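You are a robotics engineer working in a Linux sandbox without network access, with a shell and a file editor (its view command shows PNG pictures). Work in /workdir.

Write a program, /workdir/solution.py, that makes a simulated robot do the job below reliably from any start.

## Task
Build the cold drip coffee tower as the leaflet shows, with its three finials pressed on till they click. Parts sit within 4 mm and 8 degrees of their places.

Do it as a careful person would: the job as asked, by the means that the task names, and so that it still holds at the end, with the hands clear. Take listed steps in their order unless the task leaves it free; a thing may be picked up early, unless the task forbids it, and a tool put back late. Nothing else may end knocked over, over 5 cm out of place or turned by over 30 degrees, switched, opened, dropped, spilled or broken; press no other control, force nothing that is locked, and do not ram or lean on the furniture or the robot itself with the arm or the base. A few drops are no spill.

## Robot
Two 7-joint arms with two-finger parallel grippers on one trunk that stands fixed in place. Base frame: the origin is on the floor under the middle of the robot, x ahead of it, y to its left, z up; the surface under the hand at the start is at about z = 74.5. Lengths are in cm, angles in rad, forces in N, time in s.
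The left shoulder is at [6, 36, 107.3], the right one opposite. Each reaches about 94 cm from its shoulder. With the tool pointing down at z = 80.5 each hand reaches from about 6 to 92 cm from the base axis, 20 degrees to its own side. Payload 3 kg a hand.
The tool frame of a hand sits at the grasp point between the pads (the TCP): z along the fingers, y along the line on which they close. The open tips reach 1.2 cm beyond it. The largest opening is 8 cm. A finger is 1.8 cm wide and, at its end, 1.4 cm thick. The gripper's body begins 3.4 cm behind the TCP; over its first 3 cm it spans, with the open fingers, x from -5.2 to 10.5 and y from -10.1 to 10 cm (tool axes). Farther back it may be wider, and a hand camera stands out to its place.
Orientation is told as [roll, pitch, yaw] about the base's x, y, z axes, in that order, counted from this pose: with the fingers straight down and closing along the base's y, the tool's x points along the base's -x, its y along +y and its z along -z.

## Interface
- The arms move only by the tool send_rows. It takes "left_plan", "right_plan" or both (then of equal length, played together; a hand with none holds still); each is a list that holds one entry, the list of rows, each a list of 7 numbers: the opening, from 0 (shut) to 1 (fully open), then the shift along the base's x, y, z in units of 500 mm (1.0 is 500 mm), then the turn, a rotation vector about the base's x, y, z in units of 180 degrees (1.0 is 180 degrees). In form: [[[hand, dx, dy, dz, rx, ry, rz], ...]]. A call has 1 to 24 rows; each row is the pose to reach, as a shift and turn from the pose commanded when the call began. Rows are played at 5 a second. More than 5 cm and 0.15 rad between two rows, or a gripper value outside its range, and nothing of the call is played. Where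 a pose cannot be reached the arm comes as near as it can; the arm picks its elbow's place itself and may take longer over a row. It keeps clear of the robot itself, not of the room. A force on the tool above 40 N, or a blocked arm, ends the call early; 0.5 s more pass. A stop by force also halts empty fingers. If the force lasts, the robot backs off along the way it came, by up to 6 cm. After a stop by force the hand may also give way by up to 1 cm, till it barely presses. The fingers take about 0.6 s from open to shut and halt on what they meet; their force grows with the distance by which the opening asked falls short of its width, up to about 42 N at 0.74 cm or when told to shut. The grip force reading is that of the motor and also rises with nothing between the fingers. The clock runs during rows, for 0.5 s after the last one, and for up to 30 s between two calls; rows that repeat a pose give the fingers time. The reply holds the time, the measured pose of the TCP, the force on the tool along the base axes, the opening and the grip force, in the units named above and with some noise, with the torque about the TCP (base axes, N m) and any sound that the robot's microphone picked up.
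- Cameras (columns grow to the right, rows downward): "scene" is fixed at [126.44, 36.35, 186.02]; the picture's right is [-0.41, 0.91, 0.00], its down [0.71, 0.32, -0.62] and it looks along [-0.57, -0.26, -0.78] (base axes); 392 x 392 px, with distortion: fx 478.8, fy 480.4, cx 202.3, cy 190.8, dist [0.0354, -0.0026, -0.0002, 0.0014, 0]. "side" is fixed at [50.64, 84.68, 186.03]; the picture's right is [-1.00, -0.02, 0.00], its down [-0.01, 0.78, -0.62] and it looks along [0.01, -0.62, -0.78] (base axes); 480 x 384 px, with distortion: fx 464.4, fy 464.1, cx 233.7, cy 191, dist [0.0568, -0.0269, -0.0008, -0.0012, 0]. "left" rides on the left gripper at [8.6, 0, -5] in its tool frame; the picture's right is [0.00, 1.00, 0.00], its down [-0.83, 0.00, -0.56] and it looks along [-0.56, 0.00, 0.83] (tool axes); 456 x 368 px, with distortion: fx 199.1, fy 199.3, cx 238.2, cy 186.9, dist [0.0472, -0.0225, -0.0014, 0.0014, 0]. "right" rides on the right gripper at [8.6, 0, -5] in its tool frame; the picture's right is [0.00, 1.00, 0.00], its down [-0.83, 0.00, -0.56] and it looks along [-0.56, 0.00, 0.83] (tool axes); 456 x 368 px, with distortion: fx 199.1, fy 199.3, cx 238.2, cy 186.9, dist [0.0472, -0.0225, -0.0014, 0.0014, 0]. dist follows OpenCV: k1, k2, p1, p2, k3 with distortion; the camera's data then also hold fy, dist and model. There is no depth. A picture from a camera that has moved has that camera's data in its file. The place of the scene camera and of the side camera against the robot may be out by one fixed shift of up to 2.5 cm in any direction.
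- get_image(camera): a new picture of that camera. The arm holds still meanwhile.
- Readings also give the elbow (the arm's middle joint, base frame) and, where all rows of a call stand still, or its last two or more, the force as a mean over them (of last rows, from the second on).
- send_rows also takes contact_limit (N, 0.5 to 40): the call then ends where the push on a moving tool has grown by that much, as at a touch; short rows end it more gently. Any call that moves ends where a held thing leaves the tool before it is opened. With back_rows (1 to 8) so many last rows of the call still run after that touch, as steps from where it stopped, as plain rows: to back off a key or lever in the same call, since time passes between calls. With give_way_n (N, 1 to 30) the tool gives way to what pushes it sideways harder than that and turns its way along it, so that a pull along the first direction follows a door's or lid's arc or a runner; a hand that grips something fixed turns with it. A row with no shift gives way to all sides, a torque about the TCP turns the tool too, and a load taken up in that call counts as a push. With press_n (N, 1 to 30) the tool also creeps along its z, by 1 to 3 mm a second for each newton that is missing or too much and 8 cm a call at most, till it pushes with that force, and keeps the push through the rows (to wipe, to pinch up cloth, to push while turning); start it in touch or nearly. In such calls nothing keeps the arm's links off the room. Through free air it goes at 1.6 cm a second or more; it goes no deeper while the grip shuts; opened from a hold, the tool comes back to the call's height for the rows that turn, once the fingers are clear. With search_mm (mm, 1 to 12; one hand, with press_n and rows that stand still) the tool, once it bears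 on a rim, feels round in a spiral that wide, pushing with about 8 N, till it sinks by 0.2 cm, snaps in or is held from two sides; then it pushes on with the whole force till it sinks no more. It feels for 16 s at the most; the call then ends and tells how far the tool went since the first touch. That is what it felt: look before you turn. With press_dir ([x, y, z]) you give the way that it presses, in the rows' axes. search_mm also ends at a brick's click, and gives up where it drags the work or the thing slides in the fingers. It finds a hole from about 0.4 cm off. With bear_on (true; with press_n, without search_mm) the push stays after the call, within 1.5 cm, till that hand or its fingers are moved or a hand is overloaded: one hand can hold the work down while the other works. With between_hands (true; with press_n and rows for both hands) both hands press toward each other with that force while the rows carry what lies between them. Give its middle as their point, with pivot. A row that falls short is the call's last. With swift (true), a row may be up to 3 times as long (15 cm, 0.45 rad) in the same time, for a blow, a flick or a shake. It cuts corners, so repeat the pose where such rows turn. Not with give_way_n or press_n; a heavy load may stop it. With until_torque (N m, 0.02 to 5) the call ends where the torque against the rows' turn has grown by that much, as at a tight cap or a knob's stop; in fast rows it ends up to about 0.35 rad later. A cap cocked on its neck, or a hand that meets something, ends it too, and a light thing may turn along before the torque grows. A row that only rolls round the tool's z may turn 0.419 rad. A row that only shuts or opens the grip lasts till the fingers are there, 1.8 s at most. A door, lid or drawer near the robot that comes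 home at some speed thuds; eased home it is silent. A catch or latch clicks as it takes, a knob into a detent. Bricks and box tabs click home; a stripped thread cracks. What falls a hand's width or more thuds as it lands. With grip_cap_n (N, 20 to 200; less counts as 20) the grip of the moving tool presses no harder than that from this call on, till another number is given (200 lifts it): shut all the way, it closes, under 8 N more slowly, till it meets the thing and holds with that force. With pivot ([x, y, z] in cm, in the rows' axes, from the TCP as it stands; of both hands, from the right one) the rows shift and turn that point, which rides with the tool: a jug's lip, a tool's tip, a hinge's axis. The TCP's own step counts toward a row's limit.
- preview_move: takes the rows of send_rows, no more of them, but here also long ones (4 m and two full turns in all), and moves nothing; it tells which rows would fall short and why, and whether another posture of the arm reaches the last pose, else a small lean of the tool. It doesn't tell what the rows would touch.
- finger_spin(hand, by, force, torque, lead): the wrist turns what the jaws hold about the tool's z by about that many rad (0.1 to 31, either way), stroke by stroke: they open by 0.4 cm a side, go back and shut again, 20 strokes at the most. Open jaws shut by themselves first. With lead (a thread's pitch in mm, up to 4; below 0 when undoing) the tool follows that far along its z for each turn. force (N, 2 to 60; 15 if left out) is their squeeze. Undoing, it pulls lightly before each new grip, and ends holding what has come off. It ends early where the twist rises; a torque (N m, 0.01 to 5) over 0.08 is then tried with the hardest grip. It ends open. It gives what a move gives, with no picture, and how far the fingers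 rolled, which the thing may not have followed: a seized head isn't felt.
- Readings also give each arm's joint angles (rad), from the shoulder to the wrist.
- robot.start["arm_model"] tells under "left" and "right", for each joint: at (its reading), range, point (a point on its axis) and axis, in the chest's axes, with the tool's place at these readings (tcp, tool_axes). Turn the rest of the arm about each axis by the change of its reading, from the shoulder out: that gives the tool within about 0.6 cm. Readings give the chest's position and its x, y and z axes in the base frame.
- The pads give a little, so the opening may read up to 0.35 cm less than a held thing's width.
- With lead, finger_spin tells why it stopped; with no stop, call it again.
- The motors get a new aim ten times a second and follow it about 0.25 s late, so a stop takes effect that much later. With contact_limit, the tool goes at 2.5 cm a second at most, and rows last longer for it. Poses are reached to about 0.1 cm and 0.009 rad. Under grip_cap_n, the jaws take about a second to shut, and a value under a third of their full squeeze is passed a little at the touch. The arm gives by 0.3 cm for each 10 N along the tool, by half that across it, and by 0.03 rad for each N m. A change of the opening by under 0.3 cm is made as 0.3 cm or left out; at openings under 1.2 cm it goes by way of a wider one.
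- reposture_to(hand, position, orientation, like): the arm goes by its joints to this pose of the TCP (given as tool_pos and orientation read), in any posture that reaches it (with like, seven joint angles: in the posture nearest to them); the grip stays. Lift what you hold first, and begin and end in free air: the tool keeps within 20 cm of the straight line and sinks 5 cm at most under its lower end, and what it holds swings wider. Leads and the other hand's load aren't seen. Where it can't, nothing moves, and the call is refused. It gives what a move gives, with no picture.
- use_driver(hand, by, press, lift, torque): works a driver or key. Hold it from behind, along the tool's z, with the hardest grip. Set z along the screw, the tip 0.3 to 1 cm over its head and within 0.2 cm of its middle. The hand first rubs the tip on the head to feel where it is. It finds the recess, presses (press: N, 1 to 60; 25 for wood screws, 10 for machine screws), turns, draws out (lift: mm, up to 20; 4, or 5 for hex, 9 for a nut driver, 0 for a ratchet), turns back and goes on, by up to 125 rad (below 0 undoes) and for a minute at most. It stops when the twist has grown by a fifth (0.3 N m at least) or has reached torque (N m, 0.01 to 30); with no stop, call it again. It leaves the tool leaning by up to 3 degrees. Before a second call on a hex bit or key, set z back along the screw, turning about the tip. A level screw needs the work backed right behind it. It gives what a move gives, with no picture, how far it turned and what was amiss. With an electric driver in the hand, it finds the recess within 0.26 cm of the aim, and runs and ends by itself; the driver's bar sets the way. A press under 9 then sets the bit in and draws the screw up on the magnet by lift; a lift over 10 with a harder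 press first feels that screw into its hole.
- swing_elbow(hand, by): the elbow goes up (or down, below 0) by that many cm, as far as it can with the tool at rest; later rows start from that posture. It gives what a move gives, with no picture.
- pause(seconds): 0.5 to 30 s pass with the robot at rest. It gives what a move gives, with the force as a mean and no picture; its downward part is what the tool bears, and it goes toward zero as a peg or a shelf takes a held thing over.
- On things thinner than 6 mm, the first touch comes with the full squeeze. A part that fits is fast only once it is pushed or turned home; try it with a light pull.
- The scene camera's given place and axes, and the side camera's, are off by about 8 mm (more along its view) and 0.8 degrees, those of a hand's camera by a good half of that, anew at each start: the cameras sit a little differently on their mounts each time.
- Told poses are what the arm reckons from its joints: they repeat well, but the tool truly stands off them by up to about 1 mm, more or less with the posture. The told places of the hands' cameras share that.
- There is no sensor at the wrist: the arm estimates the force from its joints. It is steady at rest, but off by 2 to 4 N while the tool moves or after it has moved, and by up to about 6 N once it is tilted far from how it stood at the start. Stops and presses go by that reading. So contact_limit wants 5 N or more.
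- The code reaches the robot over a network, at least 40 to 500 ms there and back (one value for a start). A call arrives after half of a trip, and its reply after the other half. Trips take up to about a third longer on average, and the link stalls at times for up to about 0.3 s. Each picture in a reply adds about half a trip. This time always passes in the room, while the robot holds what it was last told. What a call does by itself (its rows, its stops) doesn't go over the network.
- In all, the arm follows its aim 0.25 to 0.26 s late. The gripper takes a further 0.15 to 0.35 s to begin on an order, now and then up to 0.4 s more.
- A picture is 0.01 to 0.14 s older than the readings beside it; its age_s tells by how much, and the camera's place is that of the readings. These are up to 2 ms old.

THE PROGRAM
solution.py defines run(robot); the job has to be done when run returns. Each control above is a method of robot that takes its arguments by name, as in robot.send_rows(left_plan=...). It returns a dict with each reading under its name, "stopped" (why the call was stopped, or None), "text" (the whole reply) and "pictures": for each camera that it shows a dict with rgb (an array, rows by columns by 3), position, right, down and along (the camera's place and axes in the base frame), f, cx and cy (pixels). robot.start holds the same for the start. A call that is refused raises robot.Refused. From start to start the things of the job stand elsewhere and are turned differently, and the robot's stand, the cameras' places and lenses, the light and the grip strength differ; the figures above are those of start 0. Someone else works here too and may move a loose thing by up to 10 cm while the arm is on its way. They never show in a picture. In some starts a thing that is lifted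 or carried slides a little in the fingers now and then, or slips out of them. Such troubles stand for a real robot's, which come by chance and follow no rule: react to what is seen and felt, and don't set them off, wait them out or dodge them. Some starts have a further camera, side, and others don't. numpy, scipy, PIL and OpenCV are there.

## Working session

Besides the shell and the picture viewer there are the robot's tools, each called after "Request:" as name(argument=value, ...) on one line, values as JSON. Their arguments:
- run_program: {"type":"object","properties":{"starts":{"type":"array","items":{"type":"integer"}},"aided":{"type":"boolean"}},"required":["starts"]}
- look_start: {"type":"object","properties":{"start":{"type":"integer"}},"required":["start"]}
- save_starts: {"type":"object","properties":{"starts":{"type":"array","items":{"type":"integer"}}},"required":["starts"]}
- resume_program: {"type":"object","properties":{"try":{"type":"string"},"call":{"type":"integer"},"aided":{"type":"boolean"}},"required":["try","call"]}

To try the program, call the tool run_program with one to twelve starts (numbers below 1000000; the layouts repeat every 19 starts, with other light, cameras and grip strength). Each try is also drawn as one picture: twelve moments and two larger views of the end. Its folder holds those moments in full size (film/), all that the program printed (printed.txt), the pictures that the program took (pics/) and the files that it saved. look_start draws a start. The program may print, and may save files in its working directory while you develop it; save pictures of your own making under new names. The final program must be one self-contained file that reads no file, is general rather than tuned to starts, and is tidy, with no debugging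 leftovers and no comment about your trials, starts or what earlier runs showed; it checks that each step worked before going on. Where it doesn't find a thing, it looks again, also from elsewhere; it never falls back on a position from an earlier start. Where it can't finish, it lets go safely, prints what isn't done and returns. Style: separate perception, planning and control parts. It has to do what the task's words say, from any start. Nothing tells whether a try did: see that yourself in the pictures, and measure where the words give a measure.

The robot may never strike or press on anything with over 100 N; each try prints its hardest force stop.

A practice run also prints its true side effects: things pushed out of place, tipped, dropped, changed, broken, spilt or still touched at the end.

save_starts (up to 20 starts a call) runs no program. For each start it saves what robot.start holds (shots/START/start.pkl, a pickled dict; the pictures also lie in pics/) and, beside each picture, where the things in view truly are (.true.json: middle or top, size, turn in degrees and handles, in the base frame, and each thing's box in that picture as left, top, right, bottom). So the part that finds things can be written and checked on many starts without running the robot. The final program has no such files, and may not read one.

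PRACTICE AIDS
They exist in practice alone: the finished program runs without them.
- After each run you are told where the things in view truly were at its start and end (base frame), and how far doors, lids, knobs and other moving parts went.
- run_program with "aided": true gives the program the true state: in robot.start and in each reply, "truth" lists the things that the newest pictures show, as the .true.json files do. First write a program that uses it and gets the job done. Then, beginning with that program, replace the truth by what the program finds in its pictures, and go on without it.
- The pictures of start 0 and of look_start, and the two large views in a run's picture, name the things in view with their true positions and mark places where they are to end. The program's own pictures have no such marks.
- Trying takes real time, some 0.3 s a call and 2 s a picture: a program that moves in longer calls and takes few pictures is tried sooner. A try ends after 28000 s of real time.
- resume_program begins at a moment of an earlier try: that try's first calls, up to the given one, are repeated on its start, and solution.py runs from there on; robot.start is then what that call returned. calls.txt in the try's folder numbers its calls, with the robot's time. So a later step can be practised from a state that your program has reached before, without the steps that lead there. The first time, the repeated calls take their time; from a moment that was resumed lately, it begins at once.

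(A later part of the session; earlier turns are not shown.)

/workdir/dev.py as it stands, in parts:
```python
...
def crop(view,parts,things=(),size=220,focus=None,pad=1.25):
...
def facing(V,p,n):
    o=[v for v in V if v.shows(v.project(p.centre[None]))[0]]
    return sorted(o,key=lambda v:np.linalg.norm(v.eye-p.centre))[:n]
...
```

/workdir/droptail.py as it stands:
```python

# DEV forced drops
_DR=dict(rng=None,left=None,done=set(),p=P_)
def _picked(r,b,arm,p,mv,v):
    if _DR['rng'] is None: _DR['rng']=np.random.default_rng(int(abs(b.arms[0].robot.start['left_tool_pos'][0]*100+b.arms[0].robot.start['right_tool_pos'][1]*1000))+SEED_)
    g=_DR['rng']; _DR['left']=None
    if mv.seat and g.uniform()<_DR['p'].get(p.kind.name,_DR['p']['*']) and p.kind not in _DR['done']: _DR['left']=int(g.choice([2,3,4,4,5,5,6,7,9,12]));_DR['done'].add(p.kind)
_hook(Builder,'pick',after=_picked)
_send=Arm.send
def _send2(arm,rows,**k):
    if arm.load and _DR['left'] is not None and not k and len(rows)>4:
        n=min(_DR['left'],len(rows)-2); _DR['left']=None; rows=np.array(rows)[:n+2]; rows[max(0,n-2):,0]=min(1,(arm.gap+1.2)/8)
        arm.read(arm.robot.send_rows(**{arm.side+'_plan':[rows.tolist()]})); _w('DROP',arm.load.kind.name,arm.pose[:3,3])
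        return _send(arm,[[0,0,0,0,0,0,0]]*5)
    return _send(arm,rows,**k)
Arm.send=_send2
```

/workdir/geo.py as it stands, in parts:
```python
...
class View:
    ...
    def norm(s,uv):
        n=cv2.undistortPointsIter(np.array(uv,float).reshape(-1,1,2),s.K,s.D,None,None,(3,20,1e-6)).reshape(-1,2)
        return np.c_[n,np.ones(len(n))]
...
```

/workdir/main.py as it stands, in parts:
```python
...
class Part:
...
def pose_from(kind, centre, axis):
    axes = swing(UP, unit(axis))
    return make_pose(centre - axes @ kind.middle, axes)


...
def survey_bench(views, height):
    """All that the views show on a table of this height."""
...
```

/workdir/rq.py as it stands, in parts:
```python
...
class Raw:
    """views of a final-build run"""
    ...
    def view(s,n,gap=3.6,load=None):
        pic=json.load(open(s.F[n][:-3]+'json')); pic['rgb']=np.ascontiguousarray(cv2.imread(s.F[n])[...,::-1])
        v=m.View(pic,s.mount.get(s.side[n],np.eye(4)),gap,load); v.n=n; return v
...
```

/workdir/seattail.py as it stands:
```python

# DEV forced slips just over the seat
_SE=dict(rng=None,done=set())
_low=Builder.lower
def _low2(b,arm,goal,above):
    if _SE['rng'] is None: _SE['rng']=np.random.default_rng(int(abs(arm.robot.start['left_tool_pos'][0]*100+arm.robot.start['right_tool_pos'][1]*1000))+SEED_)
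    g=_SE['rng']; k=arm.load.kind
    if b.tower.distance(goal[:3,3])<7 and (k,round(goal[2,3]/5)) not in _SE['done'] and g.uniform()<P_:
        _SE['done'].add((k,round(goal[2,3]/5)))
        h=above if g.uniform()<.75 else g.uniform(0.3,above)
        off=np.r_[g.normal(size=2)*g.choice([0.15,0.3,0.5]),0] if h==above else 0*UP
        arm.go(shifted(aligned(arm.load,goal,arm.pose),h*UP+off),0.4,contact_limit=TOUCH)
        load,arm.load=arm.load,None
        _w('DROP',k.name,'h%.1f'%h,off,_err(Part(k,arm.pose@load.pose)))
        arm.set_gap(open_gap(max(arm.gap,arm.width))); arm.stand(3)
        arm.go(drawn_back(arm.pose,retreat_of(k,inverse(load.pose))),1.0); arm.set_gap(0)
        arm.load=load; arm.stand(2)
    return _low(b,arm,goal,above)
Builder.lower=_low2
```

View /workdir/runs/046_start153/film.png

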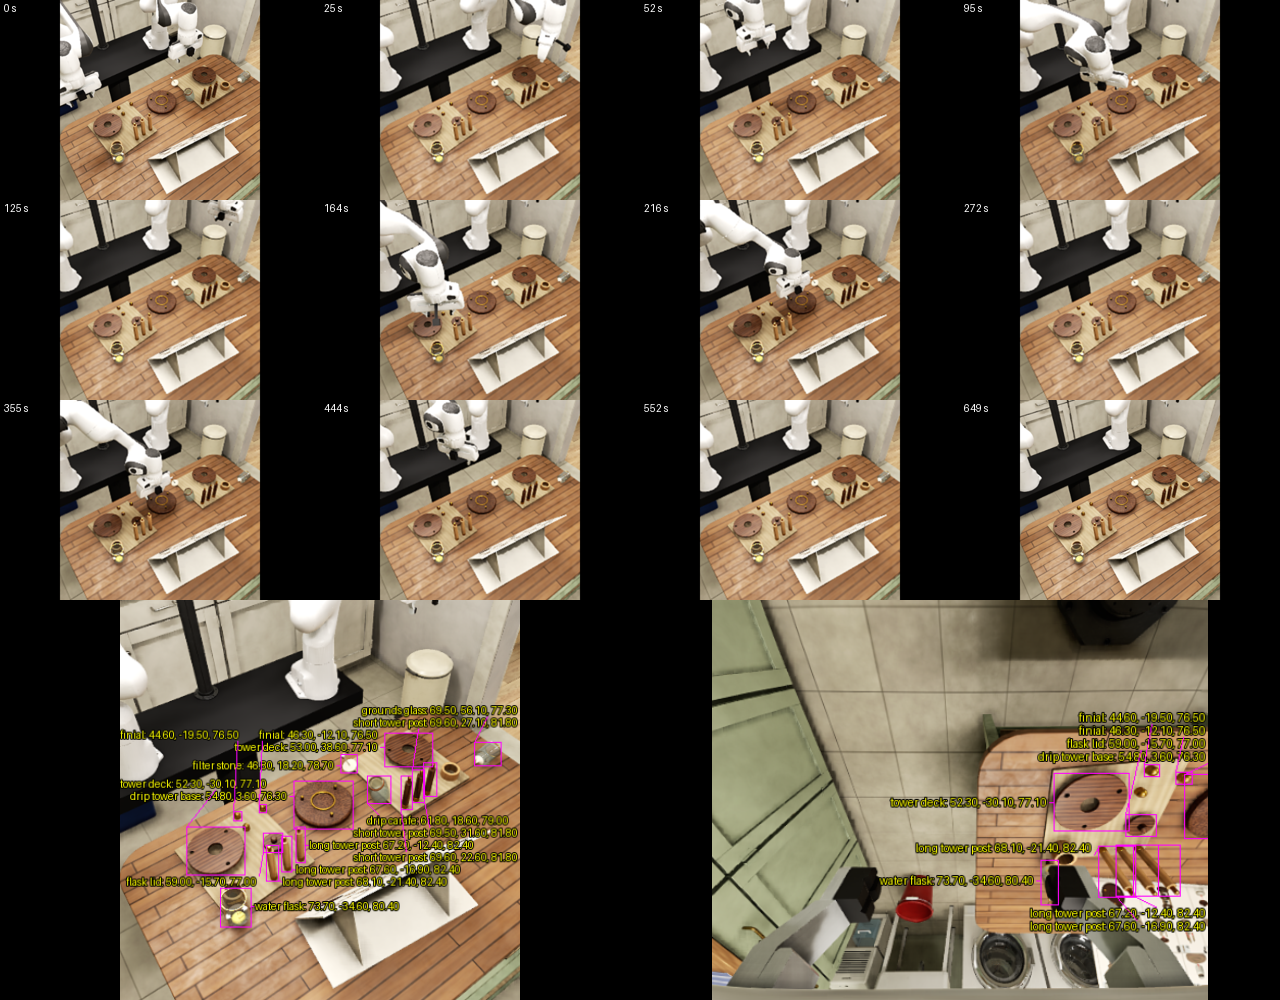

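```bash
cd /workdir; cat rq.py; cat src/f_find.py; ls runs/046_start153/pics | wc -l
```

```text
from dev import *
import glob,json
class Raw:
    """views of a final-build run"""
    def __init__(s,d):
        s.F=sorted([f for f in glob.glob('runs/'+d+'/pics/*.png') if not os.path.basename(f).startswith('000')],key=lambda f:int(os.path.basename(f).split('_')[0]))
        s.side=[os.path.basename(f)[:-4].split('_')[1] for f in s.F]; s.mount={}
        f=f'cache/raw_{d}.pkl'
        if not os.path.exists(f):
            n=s.side.index('right'); k=n
            while s.side[k]=='right' and k<n+9: k+=1
            pickle.dump({'left':m.calibrate([s.view(i,8.) for i in range(n)],74.5)[0],'right':m.calibrate([s.view(i,8.) for i in range(n,k)],74.5)[0]},open(f,'wb'))
        s.mount=pickle.load(open(f,'rb'))
    def view(s,n,gap=3.6,load=None):
        pic=json.load(open(s.F[n][:-3]+'json')); pic['rgb']=np.ascontiguousarray(cv2.imread(s.F[n])[...,::-1])
        v=m.View(pic,s.mount.get(s.side[n],np.eye(4)),gap,load); v.n=n; return v
def ideal(x,y,yaw,upto):
    base=m.Part(m.BASE,m.make_pose([x,y,74.45],m.turn(m.UP*np.radians(yaw+90)))); T=m.Tower(base)
    for s in T.seats[1:upto]: s.part=m.Part(s.kind,T.ideal(s))
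    return T
# ---- Finding the table, the mats, the leaflet and the parts --------------------------

LEAST_SCORE, SURE_SCORE = 0.35, 0.55
SEARCH_ORDER = [(BASE, DECK), (SHORT_POST, LONG_POST, HOLDER), (CARAFE, GROUNDS_GLASS, FLASK), (STONE, LID), (FINIAL,)]
RANDOM = np.random.default_rng(0)
score_of = operator.attrgetter("score")


def evolve(score, population, spread, rounds=8, keep=16, children=16):
    """A random search for the parameters with the highest score."""
    for k in range(rounds + 1):
        values = score(population)
        order = np.argsort(-values)[:keep]
        best, value = population[order[0]], values[order[0]]
        offspring = np.repeat(population[order], children, 0)
        population = np.r_[population[order], offspring + RANDOM.normal(size=offspring.shape) * spread * 0.72 ** k]
    return best, float(value)


def flat_poses(parameters, height):
    """Poses on a level surface from x, y and yaw."""
    return make_pose(parameters[..., :3] * [1, 1, 0] + UP * height, turn(parameters[..., 2:3] * UP))


def find_table(evidence, height):
    """The corners of the table's outline."""
    grid = lattice(np.arange(10.0, 125), np.arange(-95.0, 96), [height])[:, :, 0]
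    colours = evidence.at(grid)
    wood = ndimage.binary_opening(colours[..., TABLE] + colours[..., MAT] + colours[..., BOARD] > 0.55, iterations=2)
    labels, _ = ndimage.label(ndimage.binary_dilation(wood, iterations=2))
    top = wood & (labels == 1 + np.argmax(np.bincount(labels.ravel())[1:]))
    return cv2.convexHull(grid[top][:, :2].astype(np.float32))[:, 0].astype(float)


def find_mats(evidence, bench):
    """The mats are pale rectangles on the table."""
    step, (low, high) = 0.3, (bench.outline.min(0), bench.outline.max(0))
    xs, ys = (np.arange(a, b, step) for a, b in zip(low, high))
    grid = lattice(xs, ys, [bench.height + MAT_HEIGHT])[:, :, 0]
    colours = evidence.at(grid)
    contrast = colours[..., MAT] - colours[..., TABLE]
    labels, _ = ndimage.label(ndimage.binary_opening((contrast > 0.2) & (bench.inset(grid) > 0), iterations=2))
    side = np.c_[np.ones(30), np.linspace(-0.95, 0.95, 30)]
    rim = np.r_[side, -side, side[:, ::-1], -side[:, ::-1]]

    def score(boxes):
        def band(grow):
            local = np.pad(rim * boxes[:, None, 3:] + grow * np.trunc(rim), ((0, 0), (0, 0), (0, 1)))
            return sample(contrast, (to_world(flat_poses(boxes, 0), local)[..., 1::-1] - low[::-1]) / step).mean(1)
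        return band(-0.25) + band(-1.0) - band(0.25) - band(1.0)

    mats = []
    for label in np.flatnonzero(np.bincount(labels.ravel())[1:] * step ** 2 > 120) + 1:
        centre, size, angle = cv2.minAreaRect(grid[labels == label][:, :2].astype(np.float32))
        start = np.array([[*centre, np.radians(angle), size[0] / 2, size[1] / 2]])
        box, _ = evolve(score, start, [0.6, 0.6, 0.04, 0.6, 0.6], rounds=12)
        section = [(-box[3], -1), (box[3], -1), (box[3], MAT_HEIGHT), (-box[3], MAT_HEIGHT)]
        mats.append(Prism(flat_poses(box, bench.height), section, box[4]))
    return mats


def find_bare(evidence, bench):
    """Places with some flat table or mat around them on which there is nothing but parts of the kit."""
    low, high = bench.outline.min(0), bench.outline.max(0)
    grid = lattice(np.arange(low[0], high[0]), np.arange(low[1], high[1]), [0.0])[:, :, 0]
    grid[..., 2] = bench.floor(grid)
    colours = evidence.at(grid)
    empty = ndimage.minimum_filter(ndimage.uniform_filter(colours[..., TABLE] + colours[..., MAT], 3), 5) > 0.55
    for part in bench.parts:
        empty |= part.distance(grid + UP) < 4
    flat = ndimage.maximum_filter(grid[..., 2], 7) == ndimage.minimum_filter(grid[..., 2], 7)
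    return grid[::2, ::2][(empty & flat & (bench.inset(grid) > 7))[::2, ::2]]


def find_leaflet(evidence, bench):
    """The leaflet is a white board that leans back from a front edge on the table."""
    board = np.r_[lattice(np.arange(3.0, 24, 4), np.arange(-18.0, 19, 6)).reshape(-1, 2),
                  lattice([0.8], np.arange(-20.0, 21, 2)).reshape(-1, 2),
                  lattice(np.arange(2.0, 20, 2), [-20.2, 20.2]).reshape(-1, 2)]
    board = np.c_[0.5 * board[:, 0], board[:, 1], 0.7 + 0.866 * board[:, 0]]
    beside = np.r_[lattice([-1.0], np.arange(-22.0, 23, 2), [0]).reshape(-1, 3),
                   lattice(np.arange(0.0, 8), [-22.0, 22.0], [0]).reshape(-1, 3)]

    def score(places):
        poses = flat_poses(places, bench.height)
        on, off = (evidence.at(to_world(poses, points)) for points in (board, beside))
        return (on[..., WHITE] - on[..., TABLE]).mean(1) + 0.6 * (off[..., TABLE] - off[..., WHITE]).mean(1)

    places = lattice(np.arange(45.0, 105, 3), np.arange(-48.0, 49, 6), np.arange(-0.8, 0.9, 0.2)).reshape(-1, 3)
    place, value = evolve(score, places, [1.5, 3, 0.08], keep=8, children=8)
    return [Prism(flat_poses(place, bench.height), LEAFLET_SECTION, LEAFLET_HALF_WIDTH + 0.5)] if value > 0.55 else []


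class ColourSpace:
    """The materials that the views show at each point of a block of space."""

    def __init__(self, evidence, bench, low, high, step):
        self.low, self.step = np.array(low, float), step
        self.grid = lattice(*[np.arange(a, b, step, dtype=np.float32) for a, b in zip(low, high)])
        self.values = np.stack([evidence.at(layer) for layer in np.moveaxis(self.grid, 2, 0)], 2)
        self.values[bench.inset(self.grid[:, :, 0]) < -1] = 0

    def erase(self, thing, margin):
        """Takes away what a known thing explains, and counts its inside against other parts."""
        first = np.maximum((thing.centre - thing.reach - margin - self.low) // self.step, 0).astype(int)
        block = tuple(slice(a, a + int(2 * (thing.reach + margin) / self.step) + 2) for a in first)
        distances = thing.distance(self.grid[block])
        self.values[block][distances < margin] = 0
        self.values[block][distances < -0.3, TABLE] = 3

    def at(self, points, materials):
        cells = np.clip(((points - self.low) / self.step + 0.5).astype(int), 0, np.array(self.values.shape[:3]) - 1)
        return self.values[cells[..., 0], cells[..., 1], cells[..., 2], materials]

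    def seeds(self, kind, count):
        """The places that look most like the middle of a part of this kind."""
        width = np.clip(kind.radius * 0.4, 0.4, 3.0) / self.step
        likeness = self.values[..., kind.colour] - 0.5 * (self.values[..., TABLE] + self.values[..., MAT])
        blur = (width, width, min(width, 0.3 * kind.height / self.step))
        likeness = ndimage.gaussian_filter(likeness, blur, mode="nearest")
        best, layer = likeness.max(2), likeness.argmax(2)
        window = int(2 * max(kind.radius, 1.5) / self.step) | 1
        peaks = np.argwhere((best == ndimage.maximum_filter(best, window)) & (best > 0.08))
        peaks = peaks[np.argsort(-best[tuple(peaks.T)])[:count]]
        return [self.grid[i, j, layer[i, j]].astype(float) for i, j in peaks]


def pose_from(kind, centre, axis):
    axes = swing(UP, unit(axis))
    return make_pose(centre - axes @ kind.middle, axes)


def guesses(kind, seed, space, bench):
    """Poses near a seed in which the part stands, lies or leans and fills the space of its colours."""
    chosen = RANDOM.permutation(np.flatnonzero(kind.colours < SHADE))[:110]
    core = kind.skin[chosen] - min(0.3, kind.height / 4) * kind.normals[chosen]
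    shell = (kind.skin + 1.3 * kind.normals)[RANDOM.permutation(len(kind.skin))[:90]]

    def poses(rows):
        axis = unit(rows[..., 3:])
        lift = np.maximum(bench.floor(rows[..., :3]), bench.perch(seed)) + kind.rest_height(axis) + rows[..., 2]
        return pose_from(kind, rows[..., :3] * [1, 1, 0] + lift[..., None] * UP, axis)

    def score(rows):
        placed = poses(rows)
        within, around = to_world(placed, core), to_world(placed, shell)
        value = space.at(within, kind.colours[chosen]) - 0.3 * (space.at(within, TABLE) + space.at(within, MAT))
        above = around[..., 2] > bench.height + 0.3
        beside = (space.at(around, kind.colour) * above).sum(1) / (above.sum(1) + 1)
        return value.mean(1) - 0.6 * beside - 0.02 * np.abs(rows[:, 2]) - (rows[:, 2] < -1.1) - (rows[:, 2] > 3)

    found = []
    for lean, wobble in ((0, 0), (0.6, 0.12), (np.pi / 2, 0.12))[:1 if kind in (BASE, HOLDER) else 3]:
        count = 500 if lean else 150
        axes = np.sin(lean) * heading(RANDOM.uniform(0, 2 * np.pi, count)) + np.cos(lean) * UP
        places = seed[:2] + RANDOM.normal(size=(count, 2)) * 0.3 * kind.radius
        places += axes[:, :2] * RANDOM.uniform(-0.35, 0.35, (count, 1)) * kind.height
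        population = np.c_[places, RANDOM.uniform(0, 1.2, count), axes]
        row, value = evolve(score, population, [0.5, 0.5, 0.4, wobble, wobble, wobble], rounds=6, keep=10, children=12)
        found.append((value, poses(row)))
    top = max(value for value, _ in found)
    return [pose for value, pose in found if value > max(0.1, top - 0.15)]


@functools.lru_cache(maxsize=None)
def outlines_of(kind):
    """A part's contour round its middle, from 13 directions between its two ends: points and tangents."""
    rows = []
    for angle in np.linspace(0.05, np.pi - 0.05, 13):
        eye = kind.middle + 25 * (np.sin(angle) * EX + np.cos(angle) * UP)
        points, tangents = contour(kind, eye, 0.4)
        shown = np.flatnonzero(~hidden(points, eye, [Part(kind, np.eye(4))]))
        chosen = shown[np.linspace(0, len(shown) - 1, 48).astype(int)]
        rows.append((points[chosen] - kind.middle, tangents[chosen]))
    return np.array(rows, np.float32)


class Outlines:
    """The edges in some views that the known things don't account for. They show a fallen
    part whose colours the light has changed."""

    def __init__(self, views, bench, things):
        self.bench, self.fields = bench, {}
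        rims = [np.c_[bench.outline, np.full(len(bench.outline), bench.height)]]
        rims += [mat.corners()[[4, 5, 7, 6]] - drop * UP for mat in bench.mats for drop in (0, MAT_HEIGHT)]
        rims = np.concatenate([np.linspace(rim, np.roll(rim, -1, 0), 250).reshape(-1, 3) for rim in rims])
        boards = [thing for thing in things if isinstance(thing, Part) and thing.kind.keyed]
        for view in views:
            plain = edge_image(view).copy()
            plain[..., 0] = cv2.morphologyEx(plain[..., 0], cv2.MORPH_CLOSE, np.ones((4, 4)))  # no joints of planks
            across, down = (cv2.Sobel(cv2.GaussianBlur(plain, (0, 0), 0.7), -1, *way) / 8 for way in ((1, 0), (0, 1)))
            strength = (across ** 2 + down ** 2).sum(2, keepdims=True)
            slants = np.dstack([(down ** 2 - across ** 2).sum(2), -2 * (across * down).sum(2)]) / (strength + 0.15)
            known = np.zeros(plain.shape[:2], np.uint8)
            lines = np.concatenate([rims] + [visible_contour([board], np.eye(4), view, [])[0] for board in boards])
            pixels = view.project(lines)
            known[tuple(pixels[view.shows(pixels)].round().astype(int).T[::-1])] = 1
            slants[cv2.dilate(known, np.ones((7, 7))) > 0] *= 0.3
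            for thing in [*things, *bench.stands, *load_of(view)]:
                for points, _ in thing.patches(False) if thing not in boards else []:
                    slants[Evidence.silhouette(view, points)] = 0
            self.fields[view] = cv2.GaussianBlur(slants, (0, 0), 1.5)

    def match(self, kind, centres, axes):
        """How well the contours of a part at these places and with these axes run along edges."""
        centres, axes = centres.astype(np.float32), axes.astype(np.float32)
        totals, counts = np.zeros((2, len(centres)))
        for view, slants in self.fields.items():
            distances = np.linalg.norm(view.eye - centres, axis=1)
            near = np.flatnonzero(view.shows(view.project(centres)) & (distances < 50))
            centre, axis = centres[near], axes[near]
            towards = ((view.eye - centre) / distances[near, None]).astype(np.float32)
            side = unit(np.cross(axis, towards)).astype(np.float32)
            frames = np.stack([np.cross(side, axis), side, axis], 1)
            outlines = outlines_of(kind)[np.round(angle_between(axis, towards) * 12 / np.pi).astype(int)]
            pixels = view.project(centre[:, None] + outlines[:, 0] @ frames)
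            slopes = view.project(centre[:, None] + frames) - view.project(centre)[:, None]
            u, v = np.moveaxis(outlines[:, 1] @ slopes, -1, 0)
            level, slanted = np.moveaxis(sample(slants, pixels), -1, 0)
            along = (level * (u * u - v * v) + slanted * 2 * u * v) / (u * u + v * v + 1e-3)
            weights = view.shows(pixels) * np.minimum(30 / distances[near, None], 1) ** 2
            totals[near] += (along * weights).sum(1)
            counts[near] += weights.sum(1)
        return totals / (counts + 40)

    def guesses(self, kind, low, high, count):
        """The poses between two corners of the table in which a resting part matches best."""
        def placed(rows):
            axes = unit(rows[..., 3:])
            lifts = self.bench.floor(rows[..., :3]) + kind.rest_height(axes) + rows[..., 2]
            return rows[..., :3] * [1, 1, 0] + lifts[..., None] * UP, axes

        def score(rows):
            return self.match(kind, *placed(rows)) - 0.03 * np.abs(rows[:, 2])

        places = lattice(np.arange(low[0], high[0], 0.6), np.arange(low[1], high[1], 0.6), [0.0]).reshape(-1, 3)
        places = places[self.bench.inset(places) > 0]
        tilts = np.radians(np.unique(np.array(kind.rests)[:, 1]))
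        axes = np.concatenate([tilted(tilt, 25 if tilt else 1) for tilt in tilts])
        rows = np.concatenate(np.broadcast_arrays(places, axes[:, None]), -1)
        values, fits, poses = np.array([score(layer) for layer in rows]), [], []
        for _ in range(4 * count * bool(len(places))):
            axis, place = np.unravel_index(np.argmax(values), values.shape)
            apart = np.linalg.norm(places - places[place], axis=1)
            fits.append(evolve(score, rows[axis, apart < 1], [0.5, 0.5, 0.4, 0.08, 0.08, 0.08], 7, 8, 12))
            values[np.ix_(axes @ axes[axis] > 0.3, apart < 2.5)] = -1
        for row, _ in sorted(fits, key=lambda fit: -fit[1]):
            pose = pose_from(kind, *placed(row))
            if all(np.linalg.norm((pose - other)[:3, 3]) > 1.2 or pose[:3, 2] @ other[:3, 2] < 0.9 for other in poses):
                poses.append(pose)
        return poses[:count]


def best_views(centre, views, count):
    """The nearest views that show a place."""
    shown = [view for view in views if view.shows(view.project(centre[None]))[0]]
    return sorted(shown, key=lambda view: np.linalg.norm(view.eye - centre))[:count]


def colour_match(part, views, evidence, things):
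    """How far the part shows in its own colours, and its main colour ends at its outline."""
    kind, hits, spills = part.kind, np.zeros((SHADE, 2)), [np.zeros(5)]
    chosen = np.flatnonzero(kind.colours < SHADE)[::max(1, len(kind.skin) // 250)]
    colours = kind.colours[chosen]
    points, normals = to_world(part.pose, kind.skin[chosen]), kind.normals[chosen] @ part.pose[:3, :3].T
    for view in views:
        image, pixels = evidence.images[view], view.project(points)
        shows = view.shows(pixels) & ((unit(view.eye - points) * normals).sum(1) > 0.3)
        shows[shows] = ~hidden(points[shows], view.eye, [part, *things, *load_of(view)])
        values = sample(image, pixels[shows]) / 255
        values[:, BOARD] += 0.7 * values[:, DARK]  # boards in shadow
        matches = values[np.arange(len(values)), colours[shows]] + 0.3 * (1 - values[:, SHADE])
        np.add.at(hits, colours[shows], np.c_[matches, np.ones(len(values))])
        shell = to_world(part.pose, kind.skin + 0.5 * kind.normals)
        hull = cv2.convexHull(view.project(shell).astype(np.float32))[:, 0]
        rim = np.concatenate([np.linspace(a, b, 1 + int(np.linalg.norm(a - b)), False)
                              for a, b in zip(hull, np.roll(hull, -1, 0))])
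        rim += 1.5 * unit(rim - rim.mean(0))
        spills.append(sample(image, rim[view.shows(rim)])[:, kind.colour] / 255)
    weights = np.sqrt(hits[:, 1])
    match = (hits[:, 0] / (hits[:, 1] + 1e-6)) @ weights / (weights.sum() + 1e-6)
    return float(match * (1 - np.concatenate(spills).mean()) ** 2)


def with_best_spin(kind, pose, evidence):
    """Turns the base or a deck about its axis to where its three pins or holes show."""
    spins = pose @ spun(np.arange(0, 2 * np.pi / 3, 0.02))
    colours = evidence.at(to_world(spins, PIN_PLACES + UP * (kind.height - (0.6 if kind is BASE else 0))))
    return spins[np.argmin(ndimage.uniform_filter1d(colours[..., BOARD].sum(1), 5, mode="wrap"))]


def variants(kind, pose):
    """A guess, and the same turned end for end."""
    return [pose] + [pose_from(kind, Part(kind, pose).centre, -pose[:3, 2])] * (not kind.keyed)


def rests(part, bench, things):
    """1 where the part bears on something; less where it hovers over that, or reaches into it."""
    drops = np.arange(0, 2.1, 0.1)
    points = (part.skin(200) - np.multiply.outer(drops, UP)[:, None]).astype(np.float32)
    near = [thing for thing in bench.mats + bench.stands + things
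            if np.linalg.norm(thing.centre - part.centre) < thing.reach + part.reach + 2]
    gaps = np.array([part.centre[2] - part.kind.rest_height(part.axis) - bench.height - drops]
                    + [thing.distance(points).min(1) for thing in near])
    bears = (gaps < np.minimum(gaps[:, :1], 0) - 0.1).any(0)
    misfit = max(drops[np.argmax(np.r_[bears[:-1], True])] - 0.15, -gaps[:, 0].min())
    return 0.7 + 0.3 * float(np.exp(-(misfit / {FINIAL: 0.5, DECK: 2.0}.get(part.kind, 0.9)) ** 4))


def examine(kind, pose, evidence, bench, things):
    """Fits a guess to the views and scores it by edges, colours and how it rests."""
    views = best_views(Part(kind, pose).centre, evidence.views, 5)
    if len(views) < 2:
        return Part(kind, pose)
    lean = 0.01 if kind in (BASE, HOLDER) else 0.15

    def fitted(start, blurs):
        motion, edges = fit_parts([Part(kind, start)], views, things, spring(0.6, [lean, lean, 0.15]), blurs)
        part = Part(kind, motion @ start)
        plausible = rests(part, bench, things) * (0.9 if part.axis[2] < -0.5 else 1)
        return replace(part, score=float(np.sqrt(edges * colour_match(part, views, evidence, things))) * plausible)

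    for blurs in (WIDE, WIDE, COARSE_TO_FINE) if kind.keyed else ():  # its turn shows only once its place is right
        pose = with_best_spin(kind, fitted(pose, blurs).pose, evidence)
    part = fitted(pose, COARSE_TO_FINE)
    slides = (-0.5, 0.5) if 0.25 < part.score < SURE_SCORE else ()  # one ring is easily taken for the next
    return max([part] + [fitted(shifted(part.pose, slide * part.axis), FINE) for slide in slides], key=score_of)


class Gleam:
    """The brass that some views show round a place. Being a mirror, brass is sure to show its
    colour only where it reflects the light from above."""

    def __init__(self, centre, views, evidence):
        self.views, self.maps, self.totals = views, [], []
        self.points, self.normals, colours, self.areas = FINIAL.solids[0].surface(0.27)
        self.bore = colours == DARK
        for view in views:
            window = Evidence.silhouette(view, centre + 2.3 * unit(FINIAL.skin - FINIAL.middle))
            colours = evidence.images[view].astype(np.float32) / 255
            brass = (colours[..., BRASS] + colours[..., WHITE]) * window
            self.maps.append(np.dstack([brass, colours[..., [TABLE, MAT, BOARD]].sum(2)]))
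            depth = (centre - view.eye) @ view.pose[:3, 2]
            self.totals.append(brass.sum() * depth ** 3 / np.linalg.norm(centre - view.eye) / view.focal.prod())

    def overlap(self, poses):
        """How well a finial in each of these poses accounts for it, from 0 to 1."""
        points = to_world(poses, self.points).astype(np.float32)
        normals = (self.normals @ np.swapaxes(poses[:, :3, :3], 1, 2)).astype(np.float32)
        shares = []
        for view, image, total in zip(self.views, self.maps, self.totals):
            towards = unit(view.eye - points.mean((0, 1))).astype(np.float32)
            facing = np.maximum(normals @ towards, 0)
            lit = np.clip(3 * (2 * facing * normals[..., 2] - towards[2]) + 0.5, 0, 1)
            brass, floor = np.moveaxis(sample(image, view.project(points)), -1, 0)
            right = (facing * np.where(self.bore, 0.3, 1) * brass) @ self.areas
            wrong = (facing * np.where(self.bore, floor, lit * (1 - brass) + (1 - lit) * floor)) @ self.areas
            shares.append(right / (np.maximum(total, right) + wrong + 0.1))
        return np.mean(shares, 0)


def finial_near(seed, evidence, bench, things):
    """The finial that best accounts for the brass near a place, however it is turned."""
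    views = best_views(seed, evidence.views, 7)
    around = seed + 0.7 * np.r_[np.eye(3), -np.eye(2, 3)]
    views = [view for view in views if hidden(around, view.eye, things + load_of(view)).sum() < 2][:5]
    if len(views) < 2:
        return Part(FINIAL, make_pose(seed))
    gleam, found = Gleam(seed, views, evidence), []
    for tilt, wobble, bonus in ((0, 0, -0.02), (np.pi / 2, 0.25, 0), (2.5, 0.25, -0.02)):
        axes = np.sin(tilt) * heading(RANDOM.uniform(0, 2 * np.pi, 400)) + np.cos(tilt) * UP
        rows = np.c_[seed + RANDOM.normal(size=(400, 3)) * [0.4, 0.4, 0.6], axes]
        row, _ = evolve(lambda rows: gleam.overlap(pose_from(FINIAL, rows[:, :3], rows[:, 3:])), rows,
                        [0.25] * 3 + [wobble] * 3, rounds=7, keep=10, children=10)
        pose = pose_from(FINIAL, row[:3], row[3:])
        stiffness = spring(0.15, 0.4 * wobble + 0.002)
        motion, edges = fit_parts([Part(FINIAL, pose)], views, things, stiffness, COARSE_TO_FINE[1:])
        part = Part(FINIAL, motion @ pose)
        part.score = float(np.sqrt(edges * gleam.overlap(part.pose[None])[0])) * rests(part, bench, things) + bonus
        found.append(part)
    return max(found, key=score_of)


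def clash(part, thing):
    """Whether the two cannot both be there."""
    def overlap(a, b):
        return (b.distance(to_world(a.pose, a.kind.skin)) < -0.25).mean() > 0.12

    if np.linalg.norm(part.centre - thing.centre) > part.reach + thing.reach:
        return False
    if not isinstance(thing, Part):
        return overlap(part, thing)
    twin = thing.kind is part.kind and np.linalg.norm(part.centre - thing.centre) < 1.2
    return twin or overlap(part, thing) or overlap(thing, part)


def best_set(candidates, wanted):
    """The candidates that fit together and have the highest score in all."""
    sets = [[]]
    for part in sorted(candidates, key=lambda part: -part.score):
        clashes = {other for other in set(itertools.chain(*sets)) if clash(part, other)}
        sets += [chosen + [part] for chosen in sets if not clashes.intersection(chosen)
                 and sum(other.kind is part.kind for other in chosen) < wanted[part.kind]]
        sets = sorted(sets, key=lambda chosen: -sum(other.score - LEAST_SCORE for other in chosen))[:200]
    return sets[0]


def find_parts(wanted, views, bench, known, low, high, height=15, keen=False):
    """Looks between two corners of the table for parts, given as kinds with counts, beside the known things."""
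    found, space = [], None
    for group in SEARCH_ORDER:
        kinds, things, candidates = [kind for kind in group if wanted.get(kind)], known + found, []
        if not kinds:
            continue
        evidence = Evidence(views, bench, things, keen)
        if space is None or (found and found[-1].kind in (BASE, DECK)):
            space = ColourSpace(evidence, bench, [*low, bench.height + 0.4], [*high, bench.height + height], 0.6)
        for thing in things:
            space.erase(thing, 0.4 if isinstance(thing, Part) else 1.5)
        for kind in kinds:
            for seed in space.seeds(kind, wanted[kind] + 3):
                poses = guesses(kind, seed, space, bench)
                if kind is FINIAL:
                    candidates += [finial_near(Part(kind, pose).centre, evidence, bench, things) for pose in poses[:1]]
                else:
                    candidates += [examine(kind, other, evidence, bench, things)
                                   for pose in poses for other in variants(kind, pose)]
            unsure = not any(part.kind is kind and part.score > SURE_SCORE for part in candidates)
            if bench.parts and unsure and not kind.keyed and kind is not FINIAL:
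                poses = Outlines(views, bench, things).guesses(kind, low, high, 6)
                candidates += [examine(kind, pose, evidence, bench, things) for pose in poses]
        found += best_set([part for part in candidates if part.score > LEAST_SCORE
                           and not any(clash(part, other) for other in things)], wanted)
    return found


def stands_under(part, bench):
    """The peg of a post that stands on a mat, or the battens under a deck there."""
    floor = bench.floor(part.centre)
    foot = np.r_[part.centre[:2], floor]
    if floor == bench.height or part.axis[2] < 0.98:
        return []
    if part.kind is DECK:
        axes = max((part.pose @ spun(np.arange(3) * 2 * np.pi / 3))[:, :3, :3], key=lambda axes: abs(axes[0, 0]))
        return [Prism(make_pose(foot + axes @ place, axes), BATTEN_SECTION, 0.6) for place in BATTEN_PLACES]
    return [Part(PEG, make_pose(foot))] if part.kind in (SHORT_POST, LONG_POST) else []


def survey_bench(views, height):
    """All that the views show on a table of this height."""
    bench = Bench(height)
    evidence = Evidence(views, bench)
    bench.outline = find_table(evidence, height)
    bench.mats, bench.fixtures = find_mats(evidence, bench), find_leaflet(evidence, bench)
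    low, high = bench.outline.min(0), bench.outline.max(0)
    found = find_parts({**CONTENTS, HOLDER: 2}, views, bench, bench.things(), low, high)
    bench.parts = [part for part in found if part.kind is not HOLDER]
    bench.fixtures += [part for part in found if part.kind is HOLDER]
    bench.bare = find_bare(evidence, bench)
    bench.stands = [stand for part in bench.parts for stand in stands_under(part, bench)]
    return bench


236
```

```bash
cd /workdir && python mk.py > /dev/null; cat > t99.py <<'E'
from rq import *
R=Raw('046_start153')
print(R.side[:24])
V=[R.view(i,8.) for i in range(18)]
c=np.array([61.8,18.6,79.0])
B=m.survey_bench(V,74.5)
for p in B.parts+B.fixtures:
    if isinstance(p,m.Part): print(p.kind.name,p.centre,p.axis,'%.2f'%p.score)
pickle.dump([(p.kind.name,p.pose) for p in B.parts],open('cache/b153.pkl','wb'))
g=m.Part(m.CARAFE,m.pose_from(m.CARAFE,c,m.UP))
ims=[crop(v,[],focus=g,size=300,pad=1.6) for v in facing(V,g,6)]
ims+=[crop(v,[p for p in B.parts if np.linalg.norm(p.centre-c)<7] or [g],focus=g,size=300,pad=1.6) for v in facing(V,g,6)]
cv2.imwrite('v/a.png',np.vstack([np.hstack(ims[:6]),np.hstack(ims[6:])]))
E
python t99.py
```

```text
['left', 'left', 'left', 'left', 'left', 'left', 'left', 'left', 'left', 'right', 'right', 'right', 'right', 'right', 'right', 'right', 'right', 'right', 'left', 'left', 'left', 'left', 'left', 'left']
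deck [ 52.34 -30.16  77.04] [ 0. -0.  1.] 0.74
base [54.77  3.51 76.4 ] [0. 0. 1.] 0.51
long post [ 68.11 -21.45  82.43] [-0.  0.  1.] 0.66
long post [ 67.18 -12.5   82.54] [0. 0. 1.] 0.57
long post [ 67.7  -17.02  82.42] [-0.  0.  1.] 0.50
short post [ 67.73 -17.05  82.13] [ 0.02 -0.01  1.  ] 0.35
flask [ 73.67 -34.68  80.3 ] [0.01 0.   1.  ] 0.55
lid [ 58.99 -15.85  76.94] [-0.    0.02  1.  ] 0.62
finial [ 44.61 -19.51  76.53] [0. 0. 1.] 0.76
finial [ 49.82 -19.44  76.55] [0. 0. 1.] 0.75
finial [ 46.32 -12.13  76.47] [0. 0. 1.] 0.68
holder [ 67.63 -32.58  77.79] [-0.  0.  1.] 0.49
```

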